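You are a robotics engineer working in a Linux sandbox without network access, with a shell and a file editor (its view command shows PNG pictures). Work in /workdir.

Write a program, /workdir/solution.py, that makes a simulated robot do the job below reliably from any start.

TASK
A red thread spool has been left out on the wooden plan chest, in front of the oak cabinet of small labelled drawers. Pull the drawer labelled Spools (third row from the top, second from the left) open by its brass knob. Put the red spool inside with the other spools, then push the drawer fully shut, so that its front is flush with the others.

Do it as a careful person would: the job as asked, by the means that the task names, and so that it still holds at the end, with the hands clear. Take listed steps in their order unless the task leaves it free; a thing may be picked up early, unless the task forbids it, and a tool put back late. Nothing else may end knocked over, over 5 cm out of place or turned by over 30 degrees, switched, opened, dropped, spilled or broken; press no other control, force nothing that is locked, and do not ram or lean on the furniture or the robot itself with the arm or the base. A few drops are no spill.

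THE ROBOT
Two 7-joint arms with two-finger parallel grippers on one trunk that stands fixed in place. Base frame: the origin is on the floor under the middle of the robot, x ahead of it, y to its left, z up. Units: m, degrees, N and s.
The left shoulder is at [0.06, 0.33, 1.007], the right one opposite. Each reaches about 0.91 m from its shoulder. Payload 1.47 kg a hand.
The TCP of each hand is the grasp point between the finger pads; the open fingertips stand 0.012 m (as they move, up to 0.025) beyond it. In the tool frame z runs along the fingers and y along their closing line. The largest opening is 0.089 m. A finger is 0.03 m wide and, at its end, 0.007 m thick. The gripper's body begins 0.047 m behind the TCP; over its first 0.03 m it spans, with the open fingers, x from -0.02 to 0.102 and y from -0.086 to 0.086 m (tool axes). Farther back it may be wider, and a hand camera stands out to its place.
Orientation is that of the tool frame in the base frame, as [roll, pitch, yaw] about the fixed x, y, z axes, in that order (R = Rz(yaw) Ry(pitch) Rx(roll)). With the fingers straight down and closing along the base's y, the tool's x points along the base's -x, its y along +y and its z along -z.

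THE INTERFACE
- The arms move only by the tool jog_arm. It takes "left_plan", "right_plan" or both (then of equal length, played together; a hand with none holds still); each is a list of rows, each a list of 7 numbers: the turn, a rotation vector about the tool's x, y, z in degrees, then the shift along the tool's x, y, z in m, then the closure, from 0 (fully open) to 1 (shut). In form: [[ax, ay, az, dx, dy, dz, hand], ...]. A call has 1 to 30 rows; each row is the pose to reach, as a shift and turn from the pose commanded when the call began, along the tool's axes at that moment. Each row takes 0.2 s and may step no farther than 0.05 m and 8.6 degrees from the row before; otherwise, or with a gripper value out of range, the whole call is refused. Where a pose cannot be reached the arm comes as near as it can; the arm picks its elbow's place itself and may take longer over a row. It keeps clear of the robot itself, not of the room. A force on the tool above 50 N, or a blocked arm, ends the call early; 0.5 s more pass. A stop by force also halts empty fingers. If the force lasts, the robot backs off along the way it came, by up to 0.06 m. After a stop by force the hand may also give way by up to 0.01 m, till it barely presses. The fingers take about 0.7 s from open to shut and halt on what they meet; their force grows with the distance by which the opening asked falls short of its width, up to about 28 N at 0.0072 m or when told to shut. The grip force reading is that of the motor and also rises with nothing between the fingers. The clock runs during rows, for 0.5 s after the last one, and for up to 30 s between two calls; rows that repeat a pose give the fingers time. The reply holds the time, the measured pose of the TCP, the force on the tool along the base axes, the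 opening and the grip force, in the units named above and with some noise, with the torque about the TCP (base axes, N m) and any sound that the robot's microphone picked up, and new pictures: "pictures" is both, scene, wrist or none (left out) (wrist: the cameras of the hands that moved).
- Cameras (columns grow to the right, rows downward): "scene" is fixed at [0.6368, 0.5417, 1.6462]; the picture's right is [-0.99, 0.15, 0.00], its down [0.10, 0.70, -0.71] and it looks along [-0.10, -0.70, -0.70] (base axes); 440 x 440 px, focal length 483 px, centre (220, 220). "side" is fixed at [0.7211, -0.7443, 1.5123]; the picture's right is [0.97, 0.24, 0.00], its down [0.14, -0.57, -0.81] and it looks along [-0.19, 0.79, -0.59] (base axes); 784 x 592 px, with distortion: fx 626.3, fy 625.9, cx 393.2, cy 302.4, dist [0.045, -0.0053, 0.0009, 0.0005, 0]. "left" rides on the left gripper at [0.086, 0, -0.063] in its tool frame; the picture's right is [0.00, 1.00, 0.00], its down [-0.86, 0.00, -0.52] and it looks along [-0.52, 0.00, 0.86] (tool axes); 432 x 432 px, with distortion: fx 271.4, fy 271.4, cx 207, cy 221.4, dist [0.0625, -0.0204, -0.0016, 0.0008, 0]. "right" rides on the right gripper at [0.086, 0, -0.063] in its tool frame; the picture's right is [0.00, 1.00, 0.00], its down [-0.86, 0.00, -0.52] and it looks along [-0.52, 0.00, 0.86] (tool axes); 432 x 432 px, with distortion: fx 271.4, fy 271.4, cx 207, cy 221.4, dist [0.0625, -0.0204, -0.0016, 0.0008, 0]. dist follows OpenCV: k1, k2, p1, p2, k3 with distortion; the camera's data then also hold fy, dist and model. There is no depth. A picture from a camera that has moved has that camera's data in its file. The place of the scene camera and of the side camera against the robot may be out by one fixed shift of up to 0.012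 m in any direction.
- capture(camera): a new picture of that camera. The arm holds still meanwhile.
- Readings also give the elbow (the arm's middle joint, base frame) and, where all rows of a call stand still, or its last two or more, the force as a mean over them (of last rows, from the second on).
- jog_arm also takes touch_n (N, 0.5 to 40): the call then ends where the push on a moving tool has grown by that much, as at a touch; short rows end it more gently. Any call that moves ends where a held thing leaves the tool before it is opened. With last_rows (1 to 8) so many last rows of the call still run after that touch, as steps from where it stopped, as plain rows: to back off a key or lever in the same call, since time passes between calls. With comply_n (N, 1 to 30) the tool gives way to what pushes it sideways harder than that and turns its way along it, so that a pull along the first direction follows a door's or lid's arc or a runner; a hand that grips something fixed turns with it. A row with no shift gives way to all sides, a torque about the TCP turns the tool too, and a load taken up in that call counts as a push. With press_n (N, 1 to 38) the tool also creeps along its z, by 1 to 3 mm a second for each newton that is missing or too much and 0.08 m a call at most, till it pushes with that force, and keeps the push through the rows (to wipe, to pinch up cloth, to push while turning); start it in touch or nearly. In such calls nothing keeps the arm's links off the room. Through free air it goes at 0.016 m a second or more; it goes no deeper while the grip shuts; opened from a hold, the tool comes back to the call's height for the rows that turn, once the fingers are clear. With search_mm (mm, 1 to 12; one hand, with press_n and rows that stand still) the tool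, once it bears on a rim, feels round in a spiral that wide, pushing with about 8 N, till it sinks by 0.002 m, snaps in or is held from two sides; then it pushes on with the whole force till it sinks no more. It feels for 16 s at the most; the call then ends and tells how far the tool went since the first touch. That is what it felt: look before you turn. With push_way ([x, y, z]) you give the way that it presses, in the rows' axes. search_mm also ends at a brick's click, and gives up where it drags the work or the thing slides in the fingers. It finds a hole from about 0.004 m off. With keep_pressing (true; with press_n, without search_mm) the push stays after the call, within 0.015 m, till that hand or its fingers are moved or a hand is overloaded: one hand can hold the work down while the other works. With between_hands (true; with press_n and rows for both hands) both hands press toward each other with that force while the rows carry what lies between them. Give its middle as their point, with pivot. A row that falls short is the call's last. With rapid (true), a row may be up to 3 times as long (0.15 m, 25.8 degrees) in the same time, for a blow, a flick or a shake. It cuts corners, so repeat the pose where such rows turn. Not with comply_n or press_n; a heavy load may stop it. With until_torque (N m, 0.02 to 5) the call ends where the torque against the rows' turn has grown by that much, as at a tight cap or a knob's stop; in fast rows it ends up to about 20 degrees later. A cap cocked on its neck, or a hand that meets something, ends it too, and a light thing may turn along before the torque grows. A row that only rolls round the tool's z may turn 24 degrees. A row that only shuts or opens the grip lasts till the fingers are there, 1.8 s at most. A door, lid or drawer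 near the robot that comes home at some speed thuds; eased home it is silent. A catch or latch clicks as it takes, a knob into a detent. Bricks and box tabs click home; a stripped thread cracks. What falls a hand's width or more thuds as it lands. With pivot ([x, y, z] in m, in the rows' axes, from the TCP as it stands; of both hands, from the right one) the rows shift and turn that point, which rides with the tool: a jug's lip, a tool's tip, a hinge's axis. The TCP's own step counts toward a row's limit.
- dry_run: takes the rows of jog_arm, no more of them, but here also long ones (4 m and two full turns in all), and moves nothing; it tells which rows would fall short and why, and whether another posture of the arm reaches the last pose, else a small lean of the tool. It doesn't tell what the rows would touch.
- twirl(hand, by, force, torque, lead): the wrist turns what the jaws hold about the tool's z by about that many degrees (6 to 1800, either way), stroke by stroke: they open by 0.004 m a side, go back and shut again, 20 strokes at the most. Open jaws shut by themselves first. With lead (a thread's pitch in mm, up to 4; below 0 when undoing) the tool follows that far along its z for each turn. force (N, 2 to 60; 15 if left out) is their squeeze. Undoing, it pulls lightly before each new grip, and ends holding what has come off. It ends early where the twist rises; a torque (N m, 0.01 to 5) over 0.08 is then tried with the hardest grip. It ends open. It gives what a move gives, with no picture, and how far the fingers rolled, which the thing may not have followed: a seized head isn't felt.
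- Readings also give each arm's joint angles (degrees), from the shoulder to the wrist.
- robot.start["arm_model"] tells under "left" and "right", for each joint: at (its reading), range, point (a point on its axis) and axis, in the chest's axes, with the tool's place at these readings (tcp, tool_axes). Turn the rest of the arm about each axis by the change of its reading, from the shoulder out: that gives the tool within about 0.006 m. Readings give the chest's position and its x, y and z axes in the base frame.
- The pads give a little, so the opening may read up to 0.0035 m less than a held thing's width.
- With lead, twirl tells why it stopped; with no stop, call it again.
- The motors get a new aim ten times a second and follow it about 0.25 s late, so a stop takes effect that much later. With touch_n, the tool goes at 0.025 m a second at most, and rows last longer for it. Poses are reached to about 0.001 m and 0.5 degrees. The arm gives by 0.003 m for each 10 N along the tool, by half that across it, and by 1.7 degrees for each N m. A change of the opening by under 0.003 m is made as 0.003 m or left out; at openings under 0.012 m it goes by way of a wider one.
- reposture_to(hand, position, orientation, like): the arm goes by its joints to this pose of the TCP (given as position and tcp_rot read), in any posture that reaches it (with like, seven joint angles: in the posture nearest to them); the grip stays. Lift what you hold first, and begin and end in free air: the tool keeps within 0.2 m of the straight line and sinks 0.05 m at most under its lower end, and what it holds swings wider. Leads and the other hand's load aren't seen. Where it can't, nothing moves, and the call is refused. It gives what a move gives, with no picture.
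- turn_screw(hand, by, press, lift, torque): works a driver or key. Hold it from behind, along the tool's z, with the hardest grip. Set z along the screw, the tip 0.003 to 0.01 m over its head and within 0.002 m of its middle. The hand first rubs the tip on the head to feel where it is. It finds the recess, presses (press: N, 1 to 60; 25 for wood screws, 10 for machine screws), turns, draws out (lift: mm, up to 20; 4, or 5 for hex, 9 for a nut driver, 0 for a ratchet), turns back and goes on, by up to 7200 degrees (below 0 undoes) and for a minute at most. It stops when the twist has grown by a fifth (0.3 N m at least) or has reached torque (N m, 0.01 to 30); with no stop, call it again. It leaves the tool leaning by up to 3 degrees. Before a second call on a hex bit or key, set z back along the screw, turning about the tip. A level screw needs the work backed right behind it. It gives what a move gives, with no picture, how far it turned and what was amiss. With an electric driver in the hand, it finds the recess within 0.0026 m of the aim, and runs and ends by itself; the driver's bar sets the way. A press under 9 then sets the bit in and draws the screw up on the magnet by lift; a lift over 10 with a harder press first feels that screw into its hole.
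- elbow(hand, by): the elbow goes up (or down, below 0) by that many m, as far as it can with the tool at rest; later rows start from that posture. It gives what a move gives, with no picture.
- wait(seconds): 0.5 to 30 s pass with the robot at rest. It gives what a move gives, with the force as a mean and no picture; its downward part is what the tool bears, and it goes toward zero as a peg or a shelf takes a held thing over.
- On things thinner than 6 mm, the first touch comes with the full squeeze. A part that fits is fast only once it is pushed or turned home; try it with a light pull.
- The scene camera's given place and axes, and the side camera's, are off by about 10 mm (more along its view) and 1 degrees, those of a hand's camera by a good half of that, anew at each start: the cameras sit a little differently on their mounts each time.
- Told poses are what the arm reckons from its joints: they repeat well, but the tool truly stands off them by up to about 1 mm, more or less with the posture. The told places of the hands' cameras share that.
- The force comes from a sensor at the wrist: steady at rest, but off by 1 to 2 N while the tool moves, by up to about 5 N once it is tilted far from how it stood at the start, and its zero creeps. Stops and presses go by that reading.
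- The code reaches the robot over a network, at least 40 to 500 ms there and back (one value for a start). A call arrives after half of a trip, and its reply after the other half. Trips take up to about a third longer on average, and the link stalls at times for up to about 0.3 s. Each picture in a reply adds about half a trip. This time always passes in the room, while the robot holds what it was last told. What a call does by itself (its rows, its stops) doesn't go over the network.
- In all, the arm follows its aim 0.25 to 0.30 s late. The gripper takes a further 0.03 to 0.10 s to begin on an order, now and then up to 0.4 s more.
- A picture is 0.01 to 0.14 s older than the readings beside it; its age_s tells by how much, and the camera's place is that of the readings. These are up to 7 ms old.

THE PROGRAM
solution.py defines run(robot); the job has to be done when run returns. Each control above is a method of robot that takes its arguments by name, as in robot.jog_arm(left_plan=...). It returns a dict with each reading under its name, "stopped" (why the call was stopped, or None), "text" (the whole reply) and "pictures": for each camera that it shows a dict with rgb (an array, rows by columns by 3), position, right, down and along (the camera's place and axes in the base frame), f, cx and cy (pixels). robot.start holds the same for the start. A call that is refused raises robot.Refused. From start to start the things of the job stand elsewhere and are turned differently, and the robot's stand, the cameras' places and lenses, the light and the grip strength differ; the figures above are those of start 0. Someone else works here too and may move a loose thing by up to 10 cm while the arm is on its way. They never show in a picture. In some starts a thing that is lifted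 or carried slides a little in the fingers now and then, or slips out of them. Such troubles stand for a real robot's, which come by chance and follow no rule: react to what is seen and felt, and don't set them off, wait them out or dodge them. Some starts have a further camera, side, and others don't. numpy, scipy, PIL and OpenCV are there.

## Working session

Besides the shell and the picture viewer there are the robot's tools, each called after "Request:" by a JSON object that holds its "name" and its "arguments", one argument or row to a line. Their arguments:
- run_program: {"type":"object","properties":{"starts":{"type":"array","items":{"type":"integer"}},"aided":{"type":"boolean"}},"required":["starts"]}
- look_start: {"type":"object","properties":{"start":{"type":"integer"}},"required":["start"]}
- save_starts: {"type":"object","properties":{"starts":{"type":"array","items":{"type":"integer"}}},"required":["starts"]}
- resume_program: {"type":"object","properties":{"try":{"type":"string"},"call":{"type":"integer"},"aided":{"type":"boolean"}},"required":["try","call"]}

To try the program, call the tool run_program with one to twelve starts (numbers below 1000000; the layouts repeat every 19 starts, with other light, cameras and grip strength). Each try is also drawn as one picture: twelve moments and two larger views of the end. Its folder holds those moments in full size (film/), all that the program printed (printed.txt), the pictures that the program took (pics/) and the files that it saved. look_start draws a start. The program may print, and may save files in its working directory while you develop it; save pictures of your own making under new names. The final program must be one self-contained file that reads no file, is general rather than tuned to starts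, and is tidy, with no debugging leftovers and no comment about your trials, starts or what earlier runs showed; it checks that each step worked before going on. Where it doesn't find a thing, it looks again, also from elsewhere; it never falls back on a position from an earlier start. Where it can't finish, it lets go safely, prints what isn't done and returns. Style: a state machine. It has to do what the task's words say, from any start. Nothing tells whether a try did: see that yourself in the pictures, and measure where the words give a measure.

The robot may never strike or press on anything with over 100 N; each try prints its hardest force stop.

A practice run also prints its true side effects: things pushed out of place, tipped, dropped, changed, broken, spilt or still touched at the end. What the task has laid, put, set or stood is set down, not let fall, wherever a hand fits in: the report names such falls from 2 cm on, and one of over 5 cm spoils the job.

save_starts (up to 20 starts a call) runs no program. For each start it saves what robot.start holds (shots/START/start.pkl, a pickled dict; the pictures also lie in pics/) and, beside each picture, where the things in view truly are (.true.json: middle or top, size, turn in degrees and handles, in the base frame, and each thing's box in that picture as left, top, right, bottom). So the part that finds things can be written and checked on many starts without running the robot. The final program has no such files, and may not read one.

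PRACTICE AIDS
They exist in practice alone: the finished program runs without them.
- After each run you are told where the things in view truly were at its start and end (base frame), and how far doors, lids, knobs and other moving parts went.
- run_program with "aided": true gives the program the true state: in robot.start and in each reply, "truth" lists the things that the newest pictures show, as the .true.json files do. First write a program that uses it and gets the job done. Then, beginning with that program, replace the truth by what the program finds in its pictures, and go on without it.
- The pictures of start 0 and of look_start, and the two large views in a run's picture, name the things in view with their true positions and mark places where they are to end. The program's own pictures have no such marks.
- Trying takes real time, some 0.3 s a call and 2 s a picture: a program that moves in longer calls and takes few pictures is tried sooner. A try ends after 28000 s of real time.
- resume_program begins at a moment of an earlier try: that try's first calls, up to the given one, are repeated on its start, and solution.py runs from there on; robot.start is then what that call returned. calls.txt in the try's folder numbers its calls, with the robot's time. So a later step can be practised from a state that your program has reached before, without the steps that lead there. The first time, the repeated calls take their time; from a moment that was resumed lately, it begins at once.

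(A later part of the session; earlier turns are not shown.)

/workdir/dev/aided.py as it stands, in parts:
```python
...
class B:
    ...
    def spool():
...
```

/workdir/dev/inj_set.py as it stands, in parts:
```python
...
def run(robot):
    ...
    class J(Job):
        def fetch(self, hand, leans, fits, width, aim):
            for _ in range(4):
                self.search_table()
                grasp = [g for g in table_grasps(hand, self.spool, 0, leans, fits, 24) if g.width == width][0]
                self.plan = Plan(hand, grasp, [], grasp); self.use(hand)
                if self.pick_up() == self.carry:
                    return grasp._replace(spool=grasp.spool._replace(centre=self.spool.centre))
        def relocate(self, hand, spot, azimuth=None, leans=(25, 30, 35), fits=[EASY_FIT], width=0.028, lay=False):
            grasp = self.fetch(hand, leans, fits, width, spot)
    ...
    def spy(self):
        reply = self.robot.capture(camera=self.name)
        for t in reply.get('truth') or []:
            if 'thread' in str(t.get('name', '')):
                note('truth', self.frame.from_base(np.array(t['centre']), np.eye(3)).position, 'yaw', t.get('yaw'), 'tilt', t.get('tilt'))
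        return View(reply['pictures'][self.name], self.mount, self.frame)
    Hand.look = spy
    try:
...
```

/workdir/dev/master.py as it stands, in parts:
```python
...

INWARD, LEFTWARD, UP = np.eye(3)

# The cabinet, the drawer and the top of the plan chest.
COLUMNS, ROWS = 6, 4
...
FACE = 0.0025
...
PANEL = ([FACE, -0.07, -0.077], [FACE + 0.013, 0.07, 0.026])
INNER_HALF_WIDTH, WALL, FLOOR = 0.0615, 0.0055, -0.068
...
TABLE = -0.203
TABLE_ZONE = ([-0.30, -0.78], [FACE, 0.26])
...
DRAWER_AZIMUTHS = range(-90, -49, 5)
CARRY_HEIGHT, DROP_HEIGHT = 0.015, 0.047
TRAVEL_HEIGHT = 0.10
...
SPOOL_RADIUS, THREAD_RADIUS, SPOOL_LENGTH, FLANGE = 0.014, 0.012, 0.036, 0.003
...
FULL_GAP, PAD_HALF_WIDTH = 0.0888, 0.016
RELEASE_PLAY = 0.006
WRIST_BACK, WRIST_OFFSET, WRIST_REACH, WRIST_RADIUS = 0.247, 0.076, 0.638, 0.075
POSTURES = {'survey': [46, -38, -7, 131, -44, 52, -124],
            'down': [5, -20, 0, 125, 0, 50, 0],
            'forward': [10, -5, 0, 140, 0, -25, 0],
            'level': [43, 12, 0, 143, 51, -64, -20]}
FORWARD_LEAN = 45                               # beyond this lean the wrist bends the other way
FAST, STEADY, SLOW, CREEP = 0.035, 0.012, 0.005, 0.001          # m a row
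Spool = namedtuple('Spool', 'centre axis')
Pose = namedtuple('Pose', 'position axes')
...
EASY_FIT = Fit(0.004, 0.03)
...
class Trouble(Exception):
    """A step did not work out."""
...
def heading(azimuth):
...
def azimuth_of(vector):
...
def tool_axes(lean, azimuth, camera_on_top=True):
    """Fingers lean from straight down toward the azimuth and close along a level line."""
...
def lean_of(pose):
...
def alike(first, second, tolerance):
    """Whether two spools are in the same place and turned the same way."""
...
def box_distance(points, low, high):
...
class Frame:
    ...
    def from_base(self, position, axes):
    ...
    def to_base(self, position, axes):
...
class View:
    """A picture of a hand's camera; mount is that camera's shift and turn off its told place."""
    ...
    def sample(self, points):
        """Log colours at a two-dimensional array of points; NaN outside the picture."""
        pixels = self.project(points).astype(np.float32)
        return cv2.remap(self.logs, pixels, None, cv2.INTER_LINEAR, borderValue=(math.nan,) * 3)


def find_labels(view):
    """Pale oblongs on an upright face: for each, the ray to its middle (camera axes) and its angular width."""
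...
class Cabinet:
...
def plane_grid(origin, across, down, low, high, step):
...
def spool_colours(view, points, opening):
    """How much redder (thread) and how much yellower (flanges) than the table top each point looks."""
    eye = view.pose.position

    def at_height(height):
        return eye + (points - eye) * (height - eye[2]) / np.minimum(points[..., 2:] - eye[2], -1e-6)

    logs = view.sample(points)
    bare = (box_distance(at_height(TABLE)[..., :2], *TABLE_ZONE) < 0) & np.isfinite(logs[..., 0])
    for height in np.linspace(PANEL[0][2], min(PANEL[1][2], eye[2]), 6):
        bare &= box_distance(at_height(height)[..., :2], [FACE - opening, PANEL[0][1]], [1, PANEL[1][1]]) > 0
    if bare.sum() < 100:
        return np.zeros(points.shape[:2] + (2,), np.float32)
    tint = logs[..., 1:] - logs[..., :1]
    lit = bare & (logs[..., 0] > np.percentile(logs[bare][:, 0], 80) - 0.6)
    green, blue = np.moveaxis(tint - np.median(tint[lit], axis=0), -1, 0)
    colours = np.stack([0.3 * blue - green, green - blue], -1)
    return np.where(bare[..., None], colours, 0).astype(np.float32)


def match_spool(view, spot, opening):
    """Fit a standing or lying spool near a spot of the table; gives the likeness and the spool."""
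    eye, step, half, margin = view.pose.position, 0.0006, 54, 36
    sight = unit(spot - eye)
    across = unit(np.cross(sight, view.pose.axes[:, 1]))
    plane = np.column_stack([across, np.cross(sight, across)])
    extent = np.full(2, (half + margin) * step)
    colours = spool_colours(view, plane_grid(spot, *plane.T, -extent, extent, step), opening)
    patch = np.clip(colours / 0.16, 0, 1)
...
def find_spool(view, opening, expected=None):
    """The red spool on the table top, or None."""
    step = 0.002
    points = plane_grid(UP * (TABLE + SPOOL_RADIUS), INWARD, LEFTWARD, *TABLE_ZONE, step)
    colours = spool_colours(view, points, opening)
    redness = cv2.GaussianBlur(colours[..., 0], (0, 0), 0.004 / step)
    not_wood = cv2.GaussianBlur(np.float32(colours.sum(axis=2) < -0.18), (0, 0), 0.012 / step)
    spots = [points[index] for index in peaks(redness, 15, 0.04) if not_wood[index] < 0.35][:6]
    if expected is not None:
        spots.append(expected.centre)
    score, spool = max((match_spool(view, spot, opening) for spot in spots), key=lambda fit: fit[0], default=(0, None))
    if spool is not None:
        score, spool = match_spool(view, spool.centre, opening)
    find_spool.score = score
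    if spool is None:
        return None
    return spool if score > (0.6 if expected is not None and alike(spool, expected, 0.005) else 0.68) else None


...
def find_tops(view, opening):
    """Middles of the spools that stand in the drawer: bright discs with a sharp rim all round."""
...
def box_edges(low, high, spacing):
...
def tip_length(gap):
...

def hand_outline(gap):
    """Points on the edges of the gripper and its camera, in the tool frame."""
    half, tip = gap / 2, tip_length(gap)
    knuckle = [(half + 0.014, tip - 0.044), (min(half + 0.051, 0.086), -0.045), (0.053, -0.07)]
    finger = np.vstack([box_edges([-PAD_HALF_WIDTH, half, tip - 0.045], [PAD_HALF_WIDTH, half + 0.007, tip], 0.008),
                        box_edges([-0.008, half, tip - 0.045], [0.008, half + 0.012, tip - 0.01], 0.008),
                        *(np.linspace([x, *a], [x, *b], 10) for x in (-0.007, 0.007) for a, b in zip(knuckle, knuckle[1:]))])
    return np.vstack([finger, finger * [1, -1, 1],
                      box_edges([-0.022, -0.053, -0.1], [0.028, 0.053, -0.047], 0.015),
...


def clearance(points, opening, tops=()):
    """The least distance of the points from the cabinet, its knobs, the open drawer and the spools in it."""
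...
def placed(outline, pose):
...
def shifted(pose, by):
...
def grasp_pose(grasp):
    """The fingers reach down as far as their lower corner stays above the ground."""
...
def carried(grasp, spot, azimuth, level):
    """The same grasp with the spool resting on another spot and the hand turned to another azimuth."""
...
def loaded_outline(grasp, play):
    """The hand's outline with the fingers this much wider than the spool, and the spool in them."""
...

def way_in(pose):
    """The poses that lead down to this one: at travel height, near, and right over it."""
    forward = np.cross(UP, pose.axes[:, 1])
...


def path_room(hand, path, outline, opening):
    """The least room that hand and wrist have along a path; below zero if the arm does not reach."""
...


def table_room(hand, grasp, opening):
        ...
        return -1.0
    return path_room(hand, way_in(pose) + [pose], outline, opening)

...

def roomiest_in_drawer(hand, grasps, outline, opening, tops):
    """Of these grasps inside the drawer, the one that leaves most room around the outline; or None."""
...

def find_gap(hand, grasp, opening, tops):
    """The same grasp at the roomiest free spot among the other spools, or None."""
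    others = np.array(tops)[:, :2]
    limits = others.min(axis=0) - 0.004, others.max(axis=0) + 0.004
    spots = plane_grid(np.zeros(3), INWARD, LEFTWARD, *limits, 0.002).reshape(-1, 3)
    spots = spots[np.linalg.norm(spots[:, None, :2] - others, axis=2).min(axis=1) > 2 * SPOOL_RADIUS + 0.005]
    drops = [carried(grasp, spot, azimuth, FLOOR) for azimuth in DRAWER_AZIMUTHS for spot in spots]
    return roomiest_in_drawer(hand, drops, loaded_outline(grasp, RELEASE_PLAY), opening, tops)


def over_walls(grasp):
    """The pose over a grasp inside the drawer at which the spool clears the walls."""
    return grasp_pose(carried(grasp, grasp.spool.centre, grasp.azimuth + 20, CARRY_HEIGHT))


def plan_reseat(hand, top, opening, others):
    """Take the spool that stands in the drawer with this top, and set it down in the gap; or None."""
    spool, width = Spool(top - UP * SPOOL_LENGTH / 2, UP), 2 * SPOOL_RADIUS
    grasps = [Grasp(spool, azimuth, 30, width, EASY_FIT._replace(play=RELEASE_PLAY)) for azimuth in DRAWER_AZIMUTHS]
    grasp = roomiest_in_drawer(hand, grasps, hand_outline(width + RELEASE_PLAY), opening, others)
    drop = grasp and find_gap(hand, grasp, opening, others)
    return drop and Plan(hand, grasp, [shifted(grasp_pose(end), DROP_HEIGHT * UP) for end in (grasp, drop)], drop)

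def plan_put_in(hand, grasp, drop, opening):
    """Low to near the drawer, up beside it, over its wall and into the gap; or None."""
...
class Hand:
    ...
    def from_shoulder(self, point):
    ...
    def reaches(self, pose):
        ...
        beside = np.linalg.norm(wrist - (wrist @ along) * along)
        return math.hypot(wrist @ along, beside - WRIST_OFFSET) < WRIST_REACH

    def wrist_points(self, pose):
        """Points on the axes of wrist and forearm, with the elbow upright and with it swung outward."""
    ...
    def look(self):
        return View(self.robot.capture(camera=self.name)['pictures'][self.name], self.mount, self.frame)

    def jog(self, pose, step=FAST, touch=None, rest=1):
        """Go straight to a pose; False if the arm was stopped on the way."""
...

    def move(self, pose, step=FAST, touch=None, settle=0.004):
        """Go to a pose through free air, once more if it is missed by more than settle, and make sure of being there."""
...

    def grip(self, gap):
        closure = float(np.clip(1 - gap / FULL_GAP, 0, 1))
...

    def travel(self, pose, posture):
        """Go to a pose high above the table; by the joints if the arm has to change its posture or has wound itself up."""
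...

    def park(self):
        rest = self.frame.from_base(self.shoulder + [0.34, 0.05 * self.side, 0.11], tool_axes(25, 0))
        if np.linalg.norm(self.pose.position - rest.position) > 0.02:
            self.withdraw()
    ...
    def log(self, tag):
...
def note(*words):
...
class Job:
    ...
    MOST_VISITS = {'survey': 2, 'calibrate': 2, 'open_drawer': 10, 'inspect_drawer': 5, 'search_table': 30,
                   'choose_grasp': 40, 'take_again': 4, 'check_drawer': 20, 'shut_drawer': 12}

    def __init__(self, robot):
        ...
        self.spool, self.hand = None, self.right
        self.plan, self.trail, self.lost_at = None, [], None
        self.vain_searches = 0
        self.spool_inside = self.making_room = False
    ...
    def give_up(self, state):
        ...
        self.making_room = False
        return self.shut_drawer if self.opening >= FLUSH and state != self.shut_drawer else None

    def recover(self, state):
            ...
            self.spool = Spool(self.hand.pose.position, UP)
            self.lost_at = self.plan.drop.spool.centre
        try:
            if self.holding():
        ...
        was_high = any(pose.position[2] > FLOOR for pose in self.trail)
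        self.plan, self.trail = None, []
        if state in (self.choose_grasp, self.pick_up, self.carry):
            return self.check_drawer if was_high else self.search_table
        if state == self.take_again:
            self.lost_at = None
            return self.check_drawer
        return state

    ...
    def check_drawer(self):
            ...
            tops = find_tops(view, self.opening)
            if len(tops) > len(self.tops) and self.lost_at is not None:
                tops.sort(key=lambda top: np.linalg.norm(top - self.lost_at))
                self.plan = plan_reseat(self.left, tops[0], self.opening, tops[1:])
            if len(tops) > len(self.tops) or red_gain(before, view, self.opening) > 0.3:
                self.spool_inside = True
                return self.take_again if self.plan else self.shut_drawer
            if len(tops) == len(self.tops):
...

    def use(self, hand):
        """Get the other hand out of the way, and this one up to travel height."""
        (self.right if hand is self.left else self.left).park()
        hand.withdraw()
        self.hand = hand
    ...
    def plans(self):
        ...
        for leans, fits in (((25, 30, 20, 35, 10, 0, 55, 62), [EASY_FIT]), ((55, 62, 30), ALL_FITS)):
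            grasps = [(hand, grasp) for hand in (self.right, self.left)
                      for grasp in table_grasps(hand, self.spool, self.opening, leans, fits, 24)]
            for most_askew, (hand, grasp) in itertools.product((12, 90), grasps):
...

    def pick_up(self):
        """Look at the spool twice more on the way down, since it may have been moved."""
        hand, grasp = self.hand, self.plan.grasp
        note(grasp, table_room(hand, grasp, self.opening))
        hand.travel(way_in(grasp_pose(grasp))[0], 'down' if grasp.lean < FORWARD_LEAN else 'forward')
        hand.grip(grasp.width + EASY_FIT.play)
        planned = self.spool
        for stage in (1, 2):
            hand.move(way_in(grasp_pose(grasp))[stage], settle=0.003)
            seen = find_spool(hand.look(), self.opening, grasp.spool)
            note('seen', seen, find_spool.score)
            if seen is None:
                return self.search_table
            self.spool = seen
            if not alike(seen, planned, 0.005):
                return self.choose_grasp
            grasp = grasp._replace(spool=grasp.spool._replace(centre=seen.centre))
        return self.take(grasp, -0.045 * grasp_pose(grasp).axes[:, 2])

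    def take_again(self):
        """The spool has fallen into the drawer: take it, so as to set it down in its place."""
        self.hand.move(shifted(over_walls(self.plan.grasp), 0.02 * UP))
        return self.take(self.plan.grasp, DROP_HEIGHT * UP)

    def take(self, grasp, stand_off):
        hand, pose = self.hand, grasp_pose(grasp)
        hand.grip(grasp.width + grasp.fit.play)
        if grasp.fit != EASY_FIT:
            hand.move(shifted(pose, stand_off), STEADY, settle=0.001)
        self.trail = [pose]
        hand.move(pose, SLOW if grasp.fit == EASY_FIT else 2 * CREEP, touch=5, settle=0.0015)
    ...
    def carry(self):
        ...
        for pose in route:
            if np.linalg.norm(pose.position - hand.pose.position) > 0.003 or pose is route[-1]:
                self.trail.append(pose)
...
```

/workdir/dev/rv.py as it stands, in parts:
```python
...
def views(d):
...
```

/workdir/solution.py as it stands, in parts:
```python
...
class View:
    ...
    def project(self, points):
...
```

```bash
cd /workdir && cp dev/master.py dev/master_011.py && python3 - <<'E'
import re
p='dev/master.py'; s=open(p).read()
def rep(a,b,n=1):
    global s
    assert s.count(a)==n,(s.count(a),a)
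    s=s.replace(a,b)
def cut(a,b,new=''):
    global s
    i=s.index(a); j=s.index(b,i); s=s[:i]+new+s[j:]

rep("WRIST_BACK, WRIST_OFFSET, WRIST_REACH, WRIST_RADIUS = 0.247, 0.076, 0.638, 0.075\n",
    "WRIST_BACK, WRIST_OFFSET, WRIST_RADIUS = 0.247, 0.076, 0.075\n"
    "WRIST_NEAREST, WRIST_FARTHEST = 0.28, 0.638     # from the shoulder\n")
rep("< WRIST_REACH","< WRIST_FARTHEST")

# colours
cut("    logs = view.sample(points)\n    bare =","def match_spool",
'''    logs = view.sample(points)
    clear = np.isfinite(logs[..., 0])
    for height in np.linspace(PANEL[0][2], min(PANEL[1][2], eye[2]), 6):
        clear &= box_distance(at_height(height)[..., :2], [FACE - opening, PANEL[0][1]], [1, PANEL[1][1]]) > 0
    on_table, over_table = (clear & (box_distance(at_height(height)[..., :2], *TABLE_ZONE) < 0)
                            for height in (TABLE, TABLE + SPOOL_LENGTH))
    if on_table.sum() < 100:
        return np.zeros(points.shape[:2] + (2,), np.float32)
    tint = logs[..., 1:] - logs[..., :1]
    lit = on_table & (logs[..., 0] > np.percentile(logs[on_table][:, 0], 80) - 0.6)
    green, blue = np.moveaxis(tint - np.median(tint[lit], axis=0), -1, 0)
    return np.float32(np.stack([np.where(on_table | over_table, 0.3 * blue - green, 0),
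                                np.where(on_table, green - blue, 0)], -1))


''')
rep("alike(spool, expected, 0.005) else","alike(spool, expected, 0.01) else")

# way in
cut("def way_in(pose):","def path_room",
'''def way_in(hand, pose):
    """The poses that lead down to this one: at travel height, near, and right over it."""
    forward = np.cross(UP, pose.axes[:, 1])
    near = pose.position - 0.10 * pose.axes[:, 2] - 0.06 * forward
    high = np.append((near - 0.05 * forward)[:2], max(TRAVEL_HEIGHT, near[2]))
    high_axes = pose.axes if lean_of(pose) < FORWARD_LEAN else tool_axes(80, azimuth_of(forward))
    return [hand.kept_off_shoulder(Pose(high, high_axes)), hand.kept_off_shoulder(Pose(near, pose.axes)),
            shifted(pose, -0.045 * pose.axes[:, 2])]


''')
rep("way_in(pose) + [pose]","way_in(hand, pose) + [pose]")

# gap
cut("def roomiest_in_drawer","def over_walls",
'''def find_gap(hand, grasp, opening, tops):
    """The same grasp at the roomiest free spot among the other spools, or None."""
    others = np.array(tops)[:, :2]
    limits = others.min(axis=0) - 0.004, others.max(axis=0) + 0.004
    spots = plane_grid(np.zeros(3), INWARD, LEFTWARD, *limits, 0.002).reshape(-1, 3)
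    spots = spots[np.linalg.norm(spots[:, None, :2] - others, axis=2).min(axis=1) > 2 * SPOOL_RADIUS + 0.005]
    outline = loaded_outline(grasp, RELEASE_PLAY)
    best, most = None, 0.001
    for azimuth, spot in itertools.product(DRAWER_AZIMUTHS, spots):
        drop = carried(grasp, spot, azimuth, FLOOR)
        pose = grasp_pose(drop)
        if hand.reaches(shifted(pose, DROP_HEIGHT * UP)):
            points = placed(outline, pose)
            room = clearance(points[points[:, 2] < 0.1], opening, tops)
            if room > most:
                best, most = drop, room
    note('gap', best, most)
    return best


''')
cut("def plan_reseat","def plan_put_in")

rep('''    def wrist_points(self, pose):''','''    def kept_off_shoulder(self, pose):
        """The pose, moved outward as far as the arm needs to fold up behind it."""
        wrist = self.from_shoulder(pose.position - WRIST_BACK * pose.axes[:, 2])
        missing = math.sqrt(max(0, WRIST_NEAREST ** 2 - wrist[2] ** 2)) - np.linalg.norm(wrist[:2])
        return shifted(pose, max(0, missing) * heading(azimuth_of(wrist)))

    def wrist_points(self, pose):''')

cut("    def move(self, pose","    def grip(self",
'''    def miss(self, pose):
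        return np.linalg.norm(self.pose.position - pose.position)

    def move(self, pose, step=FAST, touch=None, settle=0.004, tolerance=0.006):
        """Go to a pose through free air, once more if it is missed by over settle, and check that it is reached."""
        for _ in range(2):
            if not self.jog(pose, step, touch):
                raise Trouble(f'the {self.name} hand was stopped: {self.reading["stopped"]}')
            if self.miss(pose) < settle:
                return
        if self.miss(pose) > tolerance:
            raise Trouble(f'the {self.name} hand does not reach its aim')

''')
cut("    def travel(self, pose","    def park(self",
'''    def reposture(self, pose, posture):
        """Go by the joints to the pose or, if there is no way there, to one near it."""
        position, axes = self.frame.to_base(*pose)
        orientation = Rotation.from_matrix(axes).as_euler('xyz', degrees=True).tolist()
        halfway = (self.frame.to_base(*self.pose).position - position) / 2
        for detour in (0.0 * UP, 0.06 * UP, halfway + 0.03 * UP, 2 * halfway + 0.06 * UP):
            try:
                self.reading = self.robot.reposture_to(hand=self.name, position=(position + detour).tolist(),
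                                                       orientation=orientation, like=POSTURES[posture])
            except self.robot.Refused:
                note('refused', detour)
                continue
            self.log('rep')
            if self.reading['stopped']:
                raise Trouble(f'the {self.name} arm was stopped: {self.reading["stopped"]}')
            self.posture = posture
            return

    def travel(self, pose, posture):
        """Go to a pose high above the table: straight if the arm can in the posture it has, else by the joints."""
        if posture == self.posture and not self.wound_up:
            self.move(pose, tolerance=math.inf)
        if posture != self.posture or self.wound_up or self.miss(pose) > 0.006:
            self.reposture(pose, posture)
            self.move(pose, tolerance=0.02)

    def withdraw(self):
        """Back along the fingers and up to travel height."""
        if self.posture not in (None, 'survey') and self.pose.position[2] < TRAVEL_HEIGHT - 0.02:
            high, near, over = way_in(self, self.pose)
            self.jog(over, STEADY)
            self.jog(near)
            self.move(high, tolerance=0.06)

''')
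rep("        if np.linalg.norm(self.pose.position - rest.position) > 0.02:","        if self.miss(rest) > 0.02:")
rep("if np.linalg.norm(pose.position - hand.pose.position) > 0.003 or","if hand.miss(pose) > 0.003 or")

# no re-take
rep("'choose_grasp': 40, 'take_again': 4, ","'choose_grasp': 40, ")
rep("self.plan, self.trail, self.lost_at = None, [], None\n        self.vain","self.plan, self.trail = None, []\n        self.vain")
rep("            self.lost_at = self.plan.drop.spool.centre\n","")
rep('''        if state == self.take_again:
            self.lost_at = None
            return self.check_drawer
''','')
rep('''            if len(tops) > len(self.tops) and self.lost_at is not None:
                tops.sort(key=lambda top: np.linalg.norm(top - self.lost_at))
                self.plan = plan_reseat(self.left, tops[0], self.opening, tops[1:])
''','')
rep("return self.take_again if self.plan else self.shut_drawer","return self.shut_drawer")
rep("self.plan, self.trail, self.lost_at = None, [], None","self.plan, self.trail = None, []")

rep('''            grasps = [(hand, grasp) for hand in (self.right, self.left)
''','''            grasps = [(hand, grasp) for hand in (self.hand, self.other_than(self.hand))
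''')
rep('''    def use(self, hand):
        """Get the other hand out of the way, and this one up to travel height."""
        (self.right if hand is self.left else self.left).park()
''','''    def other_than(self, hand):
        return self.right if hand is self.left else self.left

    def use(self, hand):
        """Get the other hand out of the way, and this one up to travel height."""
        self.other_than(hand).park()
''')
cut("    def pick_up(self):","        self.trail = [pose]",
'''    def pick_up(self):
        """The spool may have been moved: look at it on the way down until it is seen twice in one place."""
        hand, grasp, planned = self.hand, self.plan.grasp, self.spool
        note(grasp, table_room(hand, grasp, self.opening))
        hand.travel(way_in(hand, grasp_pose(grasp))[0], 'down' if grasp.lean < FORWARD_LEAN else 'forward')
        hand.grip(grasp.width + EASY_FIT.play)
        for stage in (1, 2, 2, 2):
            hand.move(way_in(hand, grasp_pose(grasp))[stage], settle=0.003)
            last, self.spool = self.spool, find_spool(hand.look(), self.opening, self.spool)
            note('seen', self.spool, find_spool.score)
            if self.spool is None:
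                self.spool = last
                return self.search_table
            grasp = grasp._replace(spool=grasp.spool._replace(centre=self.spool.centre))
            if not alike(self.spool, planned, 0.015) or table_room(hand, grasp, self.opening) < 0.001:
                break
            if stage == 2 and alike(self.spool, last, 0.004):
                self.plan = self.plan._replace(grasp=grasp)
                return self.take
        return self.choose_grasp

    def take(self):
        hand, grasp = self.hand, self.plan.grasp
        pose = grasp_pose(grasp)
        hand.grip(grasp.width + grasp.fit.play)
        if grasp.fit != EASY_FIT:
            hand.move(way_in(hand, pose)[-1], STEADY, settle=0.001)
''')
rep("if state in (self.choose_grasp, self.pick_up, self.carry):","if state in (self.choose_grasp, self.pick_up, self.take, self.carry):")
open(p,'w').write(s)
E
cp dev/master.py solution.py && cat > dev/foot.py <<'E'
from rv import *
import importlib.util
sp=importlib.util.spec_from_file_location('old','dev/master_011.py'); old=importlib.util.module_from_spec(sp); sp.loader.exec_module(old)
import solution as so
V=dict(views('runs/011_start302'))
for n in (168,174,182,184,189,191,199,201,207,209):
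    v=V[f'{n}_right']; o=[]
    for m in (old,so):
        s=m.find_spool(v,0.206,Spool(np.array([-0.013,-0.31,-0.189]),heading(89)))
        o.append(f"{m.find_spool.score:.2f} "+(f"{(s.centre[:2]-[-0.013,-0.31])*1000} {azimuth_of(s.axis):.0f}" if s else 'None'))
    print(n,*o,sep=' | ')
E
cd /workdir && PYTHONPATH=$PYTHONPATH:dev python3 dev/foot.py
```

```text
168 | 0.81 [-6.0708 -2.5643] 93 | 0.85 [-3.7599 -2.4589] 93
174 | 0.67 None | 0.90 [-1.6705 -0.2057] 90
182 | 0.66 None | 0.66 [-3.166 -2.401] 96
184 | 0.81 [-6.0547 -0.624 ] 102 | 0.85 [-4.2804 -0.7163] 102
189 | 0.65 None | 0.91 [-0.9009 -0.6119] 87
191 | 0.66 [-3.4105  1.118 ] 99 | 0.67 [-2.0571  1.1508] 96
199 | 0.66 None | 0.66 [-4.0213 -1.9894] 99
201 | 0.80 [-6.0378 -0.6525] 102 | 0.84 [-4.4267 -0.7698] 102
207 | 0.65 None | 0.92 [-1.021   1.0007] 96
209 | 0.67 [-3.4055  1.1239] 99 | 0.68 [-2.0496  1.1547] 96
```

```bash
cd /workdir && sed -i 's/return spool if score > (0.6 if expected/return spool if score > (0.55 if expected/' dev/master.py && cp dev/master.py solution.py && cat > dev/regr.py <<'E'
from rv import *
import importlib.util, multiprocessing as mp
sp=importlib.util.spec_from_file_location('old','dev/master_011.py'); old=importlib.util.module_from_spec(sp); sp.loader.exec_module(old)
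import solution as so
cv2.setNumThreads(1)
def one(d):
    R=[]
    for n,v in views(d)[6:40]:
        p=v.pose
        if p.axes[2,2]>-0.75 or v.rgb is None: continue
        r=[]
        for m in (old,so):
            s=m.find_spool(v,0.206); r.append((m.find_spool.score,s))
        R.append((d[5:],n,r))
    return R
if __name__=='__main__':
    with mp.Pool(2) as P: R=sum(P.map(one,sorted(glob.glob('runs/009_*')+glob.glob('runs/008_*'))+['runs/010_start203','runs/011_start300']),[])
    print(len(R))
    for d,n,((a,s),(b,t)) in R:
        if (s is None)!=(t is None) or abs(a-b)>0.03 or (s is not None and not alike(s,t,0.002)): print(d,n,round(a,2),round(b,2),s and s.centre,t and t.centre)
    print('highest unseen',sorted((round(b,2),d,n) for d,n,(_,(b,t)) in R if t is None)[-6:])
E
time PYTHONPATH=$PYTHONPATH:dev python3 dev/regr.py
```

```text
Traceback (most recent call last):
  File "/workdir/dev/regr.py", line 17, in <module>
    with mp.Pool(2) as P: R=sum(P.map(one,sorted(glob.glob('runs/009_*')+glob.glob('runs/008_*'))+['runs/010_start203','runs/011_start300']),[])
                                ~~~~~^^^^^^^^^^^^^^^^^^^^^^^^^^^^^^^^^^^^^^^^^^^^^^^^^^^^^^^^^^^^^^^^^^^^^^^^^^^^^^^^^^^^^^^^^^^^^^^^^^^^^^^
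multiprocessing.pool.MaybeEncodingError: Error sending result: '[[('008_start5', '038_left', [(0.7549082040786743, Spool(centre=array([-0.1084, -0.3191, -0.185 ]), axis=array([0., 0., 1.]))), (0.7549082040786743, Spool(centre=array([-0.1084, -0.3191, -0.185 ]), axis=array([0., 0., 1.])))]), ('008_start5', '040_left', [(0.8737389445304871, Spool(centre=array([-0.1084, -0.3192, -0.185 ]), axis=array([0., 0., 1.]))), (0.8737389445304871, Spool(centre=array([-0.1084, -0.3192, -0.185 ]), axis=array([0., 0., 1.])))]), ('008_start5', '044_right', [(0.9456875920295715, Spool(centre=array([-0.107 , -0.3218, -0.185 ]), axis=array([0., 0., 1.]))), (0.9456875920295715, Spool(centre=array([-0.107 , -0.3218, -0.185 ]), axis=array([0., 0., 1.])))]), ('008_start5', '049_right', [(0.935336709022522, Spool(centre=array([-0.1085, -0.322 , -0.185 ]), axis=array([0., 0., 1.]))), (0.935336709022522, Spool(centre=array([-0.1085, -0.322 , -0.185 ]), axis=array([0., 0., 1.])))]), ('008_start5', '051_right', [(0.9164764881134033, Spool(centre=array([-0.1097, -0.3225, -0.185 ]), axis=array([0., 0., 1.]))), (0.9164764881134033, Spool(centre=array([-0.1097, -0.3225, -0.185 ]), axis=array([0., 0., 1.])))]), ('008_start5', '056_right', [(0.49617043137550354, None), (0.49617043137550354, None)]), ('008_start5', '059_right', [(0.4890387952327728, None), (0.4890387952327728, None)]), ('008_start5', '071_left', [(0.9500116109848022, Spool(centre=array([-0.1478, -0.209 , -0.185 ]), axis=array([0., 0., 1.]))), (0.9500116109848022, Spool(centre=array([-0.1478, -0.209 , -0.185 ]), axis=array([0., 0., 1.])))]), ('008_start5', '076_left', [(0.8931851983070374, Spool(centre=array([-0.1484, -0.2092, -0.185 ]), axis=array([0., 0., 1.]))), (0.8931851983070374, Spool(centre=array([-0.1484, -0.2092, -0.185 ]), axis=array([0.,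 0., 1.])))]), ('008_start5', '078_left', [(0.4109134078025818, None), (0.4109134078025818, None)]), ('008_start5', '083_left', [(0.6157544255256653, None), (0.6157544255256653, None)]), ('008_start5', '085_left', [(0.49741166830062866, None), (0.49741166830062866, None)]), ('008_start5', '088_left', [(0.4342113137245178, None), (0.42798689007759094, None)]), ('008_start5', '090_left', [(0, None), (0, None)]), ('008_start5', '092_left', [(0, None), (0, None)]), ('008_start5', '104_left', [(0, None), (0.4205686151981354, None)])], [('008_start6', '039_left', [(0.6714605093002319, None), (0.6714605093002319, None)]), ('008_start6', '041_left', [(0.8533409833908081, Spool(centre=array([-0.147 , -0.3224, -0.185 ]), axis=array([0., 0., 1.]))), (0.8533409833908081, Spool(centre=array([-0.147 , -0.3224, -0.185 ]), axis=array([0., 0., 1.])))]), ('008_start6', '046_right', [(0.9524338841438293, Spool(centre=array([-0.1474, -0.3251, -0.185 ]), axis=array([0., 0., 1.]))), (0.9524338841438293, Spool(centre=array([-0.1474, -0.3251, -0.185 ]), axis=array([0., 0., 1.])))]), ('008_start6', '051_right', [(0.9488971829414368, Spool(centre=array([-0.1476, -0.3251, -0.185 ]), axis=array([0., 0., 1.]))), (0.9488971829414368, Spool(centre=array([-0.1476, -0.3251, -0.185 ]), axis=array([0., 0., 1.])))]), ('008_start6', '054_right', [(0.9216516017913818, Spool(centre=array([-0.1235, -0.2492, -0.185 ]), axis=array([0., 0., 1.]))), (0.9216516017913818, Spool(centre=array([-0.1235, -0.2492, -0.185 ]), axis=array([0., 0., 1.])))]), ('008_start6', '064_left', [(0.8726581335067749, Spool(centre=array([-0.1214, -0.2463, -0.185 ]), axis=array([0., 0., 1.]))), (0.8726581335067749, Spool(centre=array([-0.1214, -0.2463, -0.185 ]), axis=array([0., 0., 1.])))]), ('008_start6', '067_left', [(0.5060763359069824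, None), (0.5060763359069824, None)]), ('008_start6', '072_left', [(0.6896883845329285, Spool(centre=array([-0.1271, -0.2492, -0.185 ]), axis=array([0., 0., 1.]))), (0.6896883845329285, Spool(centre=array([-0.1271, -0.2492, -0.185 ]), axis=array([0., 0., 1.])))]), ('008_start6', '074_left', [(0.5079684257507324, None), (0.5079684257507324, None)]), ('008_start6', '077_left', [(0.34412211179733276, None), (0.37901729345321655, None)]), ('008_start6', '079_left', [(0, None), (0, None)]), ('008_start6', '082_left', [(0, None), (0, None)]), ('008_start6', '093_left', [(0.5288488268852234, None), (0.5219632387161255, None)])], [('008_start7', '039_left', [(0.5637433528900146, None), (0.5637433528900146, None)]), ('008_start7', '041_left', [(0.8609467148780823, Spool(centre=array([-0.1242, -0.3244, -0.185 ]), axis=array([0., 0., 1.]))), (0.8609467148780823, Spool(centre=array([-0.1242, -0.3244, -0.185 ]), axis=array([0., 0., 1.])))]), ('008_start7', '045_right', [(0.94930100440979, Spool(centre=array([-0.1226, -0.317 , -0.185 ]), axis=array([0., 0., 1.]))), (0.94930100440979, Spool(centre=array([-0.1226, -0.317 , -0.185 ]), axis=array([0., 0., 1.])))]), ('008_start7', '052_left', [(0.8487019538879395, Spool(centre=array([-0.1237, -0.3223, -0.185 ]), axis=array([0., 0., 1.]))), (0.8487019538879395, Spool(centre=array([-0.1237, -0.3223, -0.185 ]), axis=array([0., 0., 1.])))]), ('008_start7', '060_left', [(0.8735189437866211, Spool(centre=array([-0.1237, -0.3223, -0.185 ]), axis=array([0., 0., 1.]))), (0.8735189437866211, Spool(centre=array([-0.1237, -0.3223, -0.185 ]), axis=array([0., 0., 1.])))]), ('008_start7', '062_left', [(0.4019257128238678, None), (0.4019257128238678, None)]), ('008_start7', '067_left', [(0.6536253094673157, None), (0.6536253094673157, None)]), ('008_start7',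 '070_left', [(0.49785590171813965, None), (0.49785590171813965, None)]), ('008_start7', '072_left', [(0.3829164505004883, None), (0.3829164505004883, None)]), ('008_start7', '075_left', [(0, None), (0, None)]), ('008_start7', '077_left', [(0, None), (0, None)]), ('008_start7', '089_left', [(0.5626667141914368, None), (0.5528719425201416, None)])]]'. Reason: 'PicklingError("Can't pickle <class 'old.Spool'>: import of module 'old' failed")'

real	1m54.668s
user	3m41.067s
sys	0m0.578s
```

```bash
cd /workdir && export PYTHONPATH=$PYTHONPATH:dev && time python3 dev/off6.py 1 40 near && python3 dev/off6.py 2 40 far
```

```text
rho l55 t8 w28 (-0.002, 0.012) | rho l62 t-3 w36 (-0.007, 0.03)
Counter({'rho l62': 13, 'rho l55': 10, 'SHUT lho l55': 10, 'SHUT lho l62': 4, 'SHUT rho l55': 3, 'rho l35': 1, 'SHUT rho l62': 1}) max time 6.3249921798706055
[]
rho l55 t8 w28 (-0.002, 0.012) | rho l62 t-3 w36 (-0.007, 0.03)
Counter({'rho l25': 15, 'rho l62': 5, 'lIN l30': 5, 'rho l55': 4, 'rho l30': 2, 'rho l35': 2, 'SHUT lho l35': 2, 'SHUT rho l30': 2, 'SHUT lho l25': 1, 'SHUT lho l55': 1, 'lIN l25': 1, 'SHUT rho l35': 1, 'SHUT rho l25': 1}) max time 34.51295256614685
[]
real	0m37.828s
user	0m58.695s
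sys	0m4.405s
```

```bash
cd /workdir && sed -i 's/r.append((m.find_spool.score,s))/r.append((m.find_spool.score,s and so.Spool(*s)))/' dev/regr.py && PYTHONPATH=$PYTHONPATH:dev python3 dev/regr.py 2>&1 | cut -c1-300 | tail -30
```

```text
340
008_start14 087_left 0.41 0.5 None None
008_start2 038_left 0.6 0.66 None None
008_start2 147_left 0 0.43 None None
008_start5 104_left 0 0.42 None None
008_start6 077_left 0.34 0.38 None None
009_start100 107_left 0.42 0.57 None None
009_start102 081_left 0 0.54 None None
009_start108 096_left 0 0.49 None None
009_start110 081_left 0 0.39 None None
009_start111 105_left 0.68 0.65 None None
highest unseen [(0.66, '009_start106', '075_left'), (0.67, '008_start6', '039_left'), (0.67, '009_start101', '121_left'), (0.67, '009_start101', '123_left'), (0.67, '009_start104', '097_left'), (0.68, '009_start104', '095_left')]
```

```bash
cd /workdir && cmp dev/master.py solution.py && python3 -m pyflakes dev/master.py 2>&1 | head; python3 dev/mont.py pics/mfp.png 3 400 runs/009_start111/pics/105_left.png runs/009_start100/pics/107_left.png runs/009_start102/pics/081_left.png runs/009_start104/pics/095_left.png runs/009_start101/pics/121_left.png runs/008_start2/pics/038_left.png
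```

```text
python3.13: No module named pyflakes
```

View /workdir/pics/mfp.png

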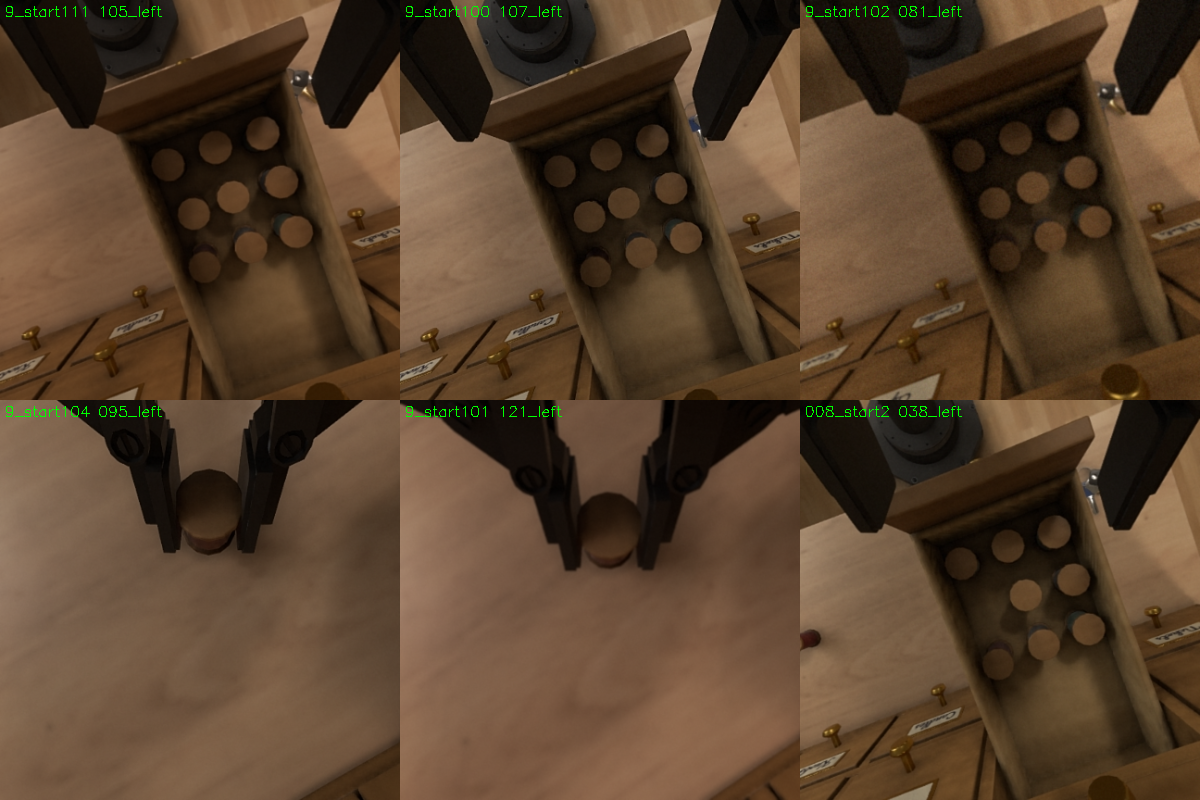

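```bash
cd /workdir && cat > dev/fp.py <<'E'
from rv import *
import solution as so
ms=so.match_spool; got=[]
def spy(v,s,o):
    r=ms(v,s,o); got.append(r); return r
so.match_spool=spy
for d,n in (('009_start111','105_left'),('009_start100','107_left'),('009_start102','081_left')):
    v=dict(views('runs/'+d))[n]; got.clear(); so.find_spool(v,0.206); sc,s=got[-1]
    print(d,round(sc,2),s,v.project(s.centre), 'flipped', 400/432*(432-v.project(s.centre)))
E
PYTHONPATH=$PYTHONPATH:dev python3 dev/fp.py
```

```text
009_start111 0.65 Spool(centre=array([-0.2731, -0.1517, -0.185 ]), axis=array([0., 0., 1.])) [342.7576 301.0902] flipped [ 82.6318 121.2127]
009_start100 0.57 Spool(centre=array([-0.2665, -0.1644, -0.185 ]), axis=array([0., 0., 1.])) [350.4541 288.5721] flipped [ 75.5055 132.8036]
009_start102 0.54 Spool(centre=array([-0.2975, -0.153 , -0.189 ]), axis=array([0.9986, 0.0523, 0.    ])) [348.4625 325.483 ] flipped [77.3496 98.6269]
```

```bash
cd /workdir && python3 - <<'E'
p='dev/master.py'; s=open(p).read()
def rep(a,b,n=1):
    global s
    assert s.count(a)==n,(s.count(a),a)
    s=s.replace(a,b)
rep('''        return cv2.remap(self.logs, pixels, None, cv2.INTER_LINEAR, borderValue=(math.nan,) * 3)
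''','''        return cv2.remap(self.logs, pixels, None, cv2.INTER_LINEAR, borderValue=UNSEEN)

    def blank(self, points):
        """Leave out the part of the picture that a thing with these corners hides."""
        hull = cv2.convexHull(np.int32(self.project(points)))
        cv2.fillConvexPoly(self.logs, hull, UNSEEN)
        cv2.polylines(self.logs, [hull], True, UNSEEN, thickness=16)
''')
rep("INWARD, LEFTWARD, UP = np.eye(3)\n","INWARD, LEFTWARD, UP = np.eye(3)\nUNSEEN = (math.nan,) * 3\n")
rep('''        return View(self.robot.capture(camera=self.name)['pictures'][self.name], self.mount, self.frame)
''','''        view = View(self.robot.capture(camera=self.name)['pictures'][self.name], self.mount, self.frame)
        for side in (-1, 1):
            view.blank(placed(finger_outline(self.gap) * [1, side, 1], self.pose))
        return view
''')
i=s.index("def hand_outline(gap):"); j=s.index("    return np.vstack([finger, finger * [1, -1, 1],")
s=s[:i]+'''def finger_outline(gap):
    """Points on the edges of one finger and its link, in the tool frame."""
    half, tip = gap / 2, tip_length(gap)
    link = [(half + 0.014, tip - 0.044), (min(half + 0.051, 0.086), -0.045), (0.053, -0.07)]
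    return np.vstack([box_edges([-PAD_HALF_WIDTH, half, tip - 0.045], [PAD_HALF_WIDTH, half + 0.007, tip], 0.008),
                      box_edges([-0.008, half, tip - 0.045], [0.008, half + 0.012, tip - 0.01], 0.008),
                      *(np.linspace([x, *a], [x, *b], 10) for x in (-0.007, 0.007) for a, b in zip(link, link[1:]))])


def hand_outline(gap):
    """Points on the edges of the gripper and its camera, in the tool frame."""
    finger = finger_outline(gap)
'''+s[j:]
open(p,'w').write(s)
E
cp dev/master.py solution.py; cat > dev/fm.py <<'E'
from rv import *
ims=[]
C=np.array([[0,1,0],[-0.857,0,-0.515],[-0.515,0,0.857]]).T
for d,n,g in (('009_start111','105_left',.0888),('009_start100','107_left',.0888),('009_start102','081_left',.0888),('011_start302','191_right',.0658),('011_start302','168_right',.0888),('008_start5','051_right',.058),('011_start304','013_left',.0888),('011_start302','016_left',.0888)):
    v=dict(views('runs/'+d))[n]
    p,a=v.frame.from_base(*v.told); ax=a@C.T; pose=Pose(p-ax@[0.086,0,-0.063],ax)
    n0=len(find_labels(v)),len(find_tops(v,0.206))
    for s in (-1,1): v.blank(placed(finger_outline(g)*[1,s,1],pose))
    sp=find_spool(v,0.206); print(d,n,round(find_spool.score,2),n0,(len(find_labels(v)),len(find_tops(v,0.206))))
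    im=v.rgb[:,:,::-1].copy(); im[np.isnan(v.logs[...,0])]+=np.uint8([70,30,0]); ims.append(cv2.resize(im,(320,320)))
cv2.imwrite('pics/fm.png',np.vstack([np.hstack(ims[:4]),np.hstack(ims[4:])]))
E
PYTHONPATH=$PYTHONPATH:dev python3 -W error dev/fm.py 2>&1 | grep -v "ResourceWarn\|Exception ignored\|Traceback\|File \"/workdir/dev/\(rv\|geo\)\|open(" | tail -12
```

```text
009_start111 105_left 0 (1, 9) (1, 9)
009_start100 107_left 0 (1, 9) (1, 9)
009_start102 081_left 0 (1, 9) (1, 9)
011_start302 191_right 0.67 (1, 0) (1, 0)
011_start302 168_right 0.85 (1, 0) (1, 0)
008_start5 051_right 0.92 (0, 0) (0, 0)
011_start304 013_left 0.93 (10, 0) (10, 0)
011_start302 016_left 0 (4, 0) (4, 0)
```

View /workdir/pics/fm.png

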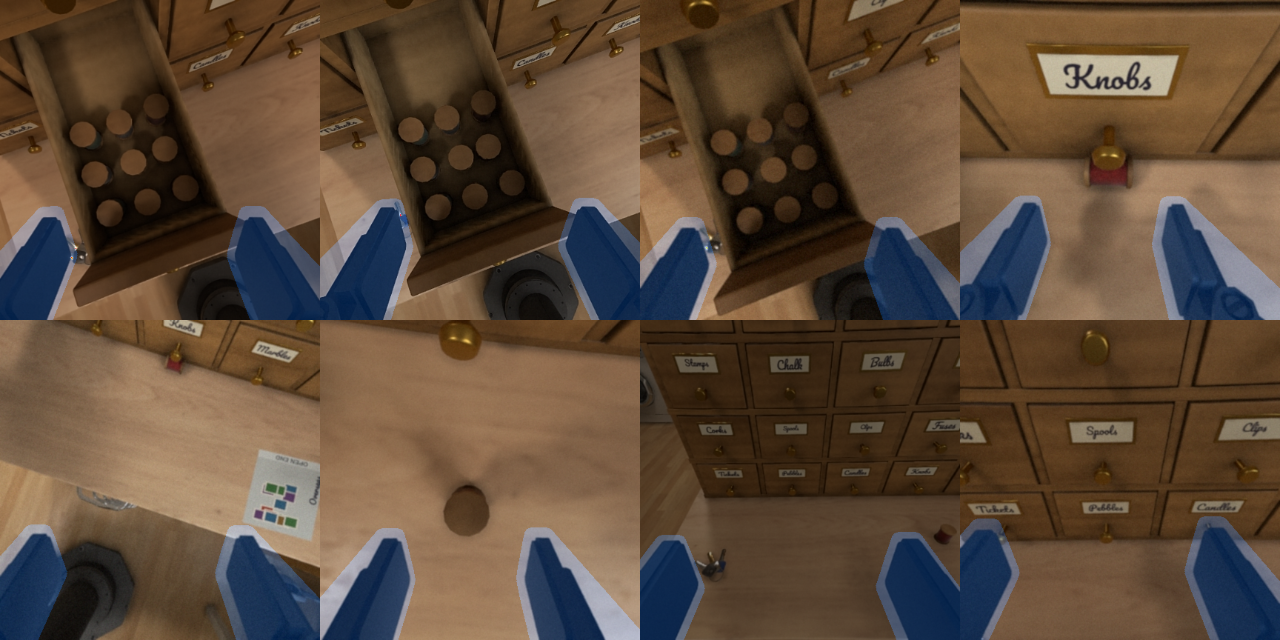

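```bash
cd /workdir && python3 - <<'E'
p='dev/inj_set.py'; s=open(p).read()
a='''                if self.pick_up() == self.carry:
                    return grasp._replace(spool=grasp.spool._replace(centre=self.spool.centre))
'''
b='''                if self.pick_up() == self.take:
                    self.take()
                    return self.plan.grasp
'''
assert a in s; s=s.replace(a,b)
a="        return View(reply['pictures'][self.name], self.mount, self.frame)\n"
b='''        view = View(reply['pictures'][self.name], self.mount, self.frame)
        for side in (-1, 1):
            view.blank(placed(finger_outline(self.gap) * [1, side, 1], self.pose))
        return view
'''
assert a in s; s=s.replace(a,b)
s=s.replace("if 'thread' in str(t.get('name', '')):","if 'thread' in str(t.get('name', '')) and t['centre'][2] < 0.88:")
open(p,'w').write(s)
E
cat dev/master.py dev/inj_set.py > solution.py && python3 -c "import solution"
```

```text
(no output)
```

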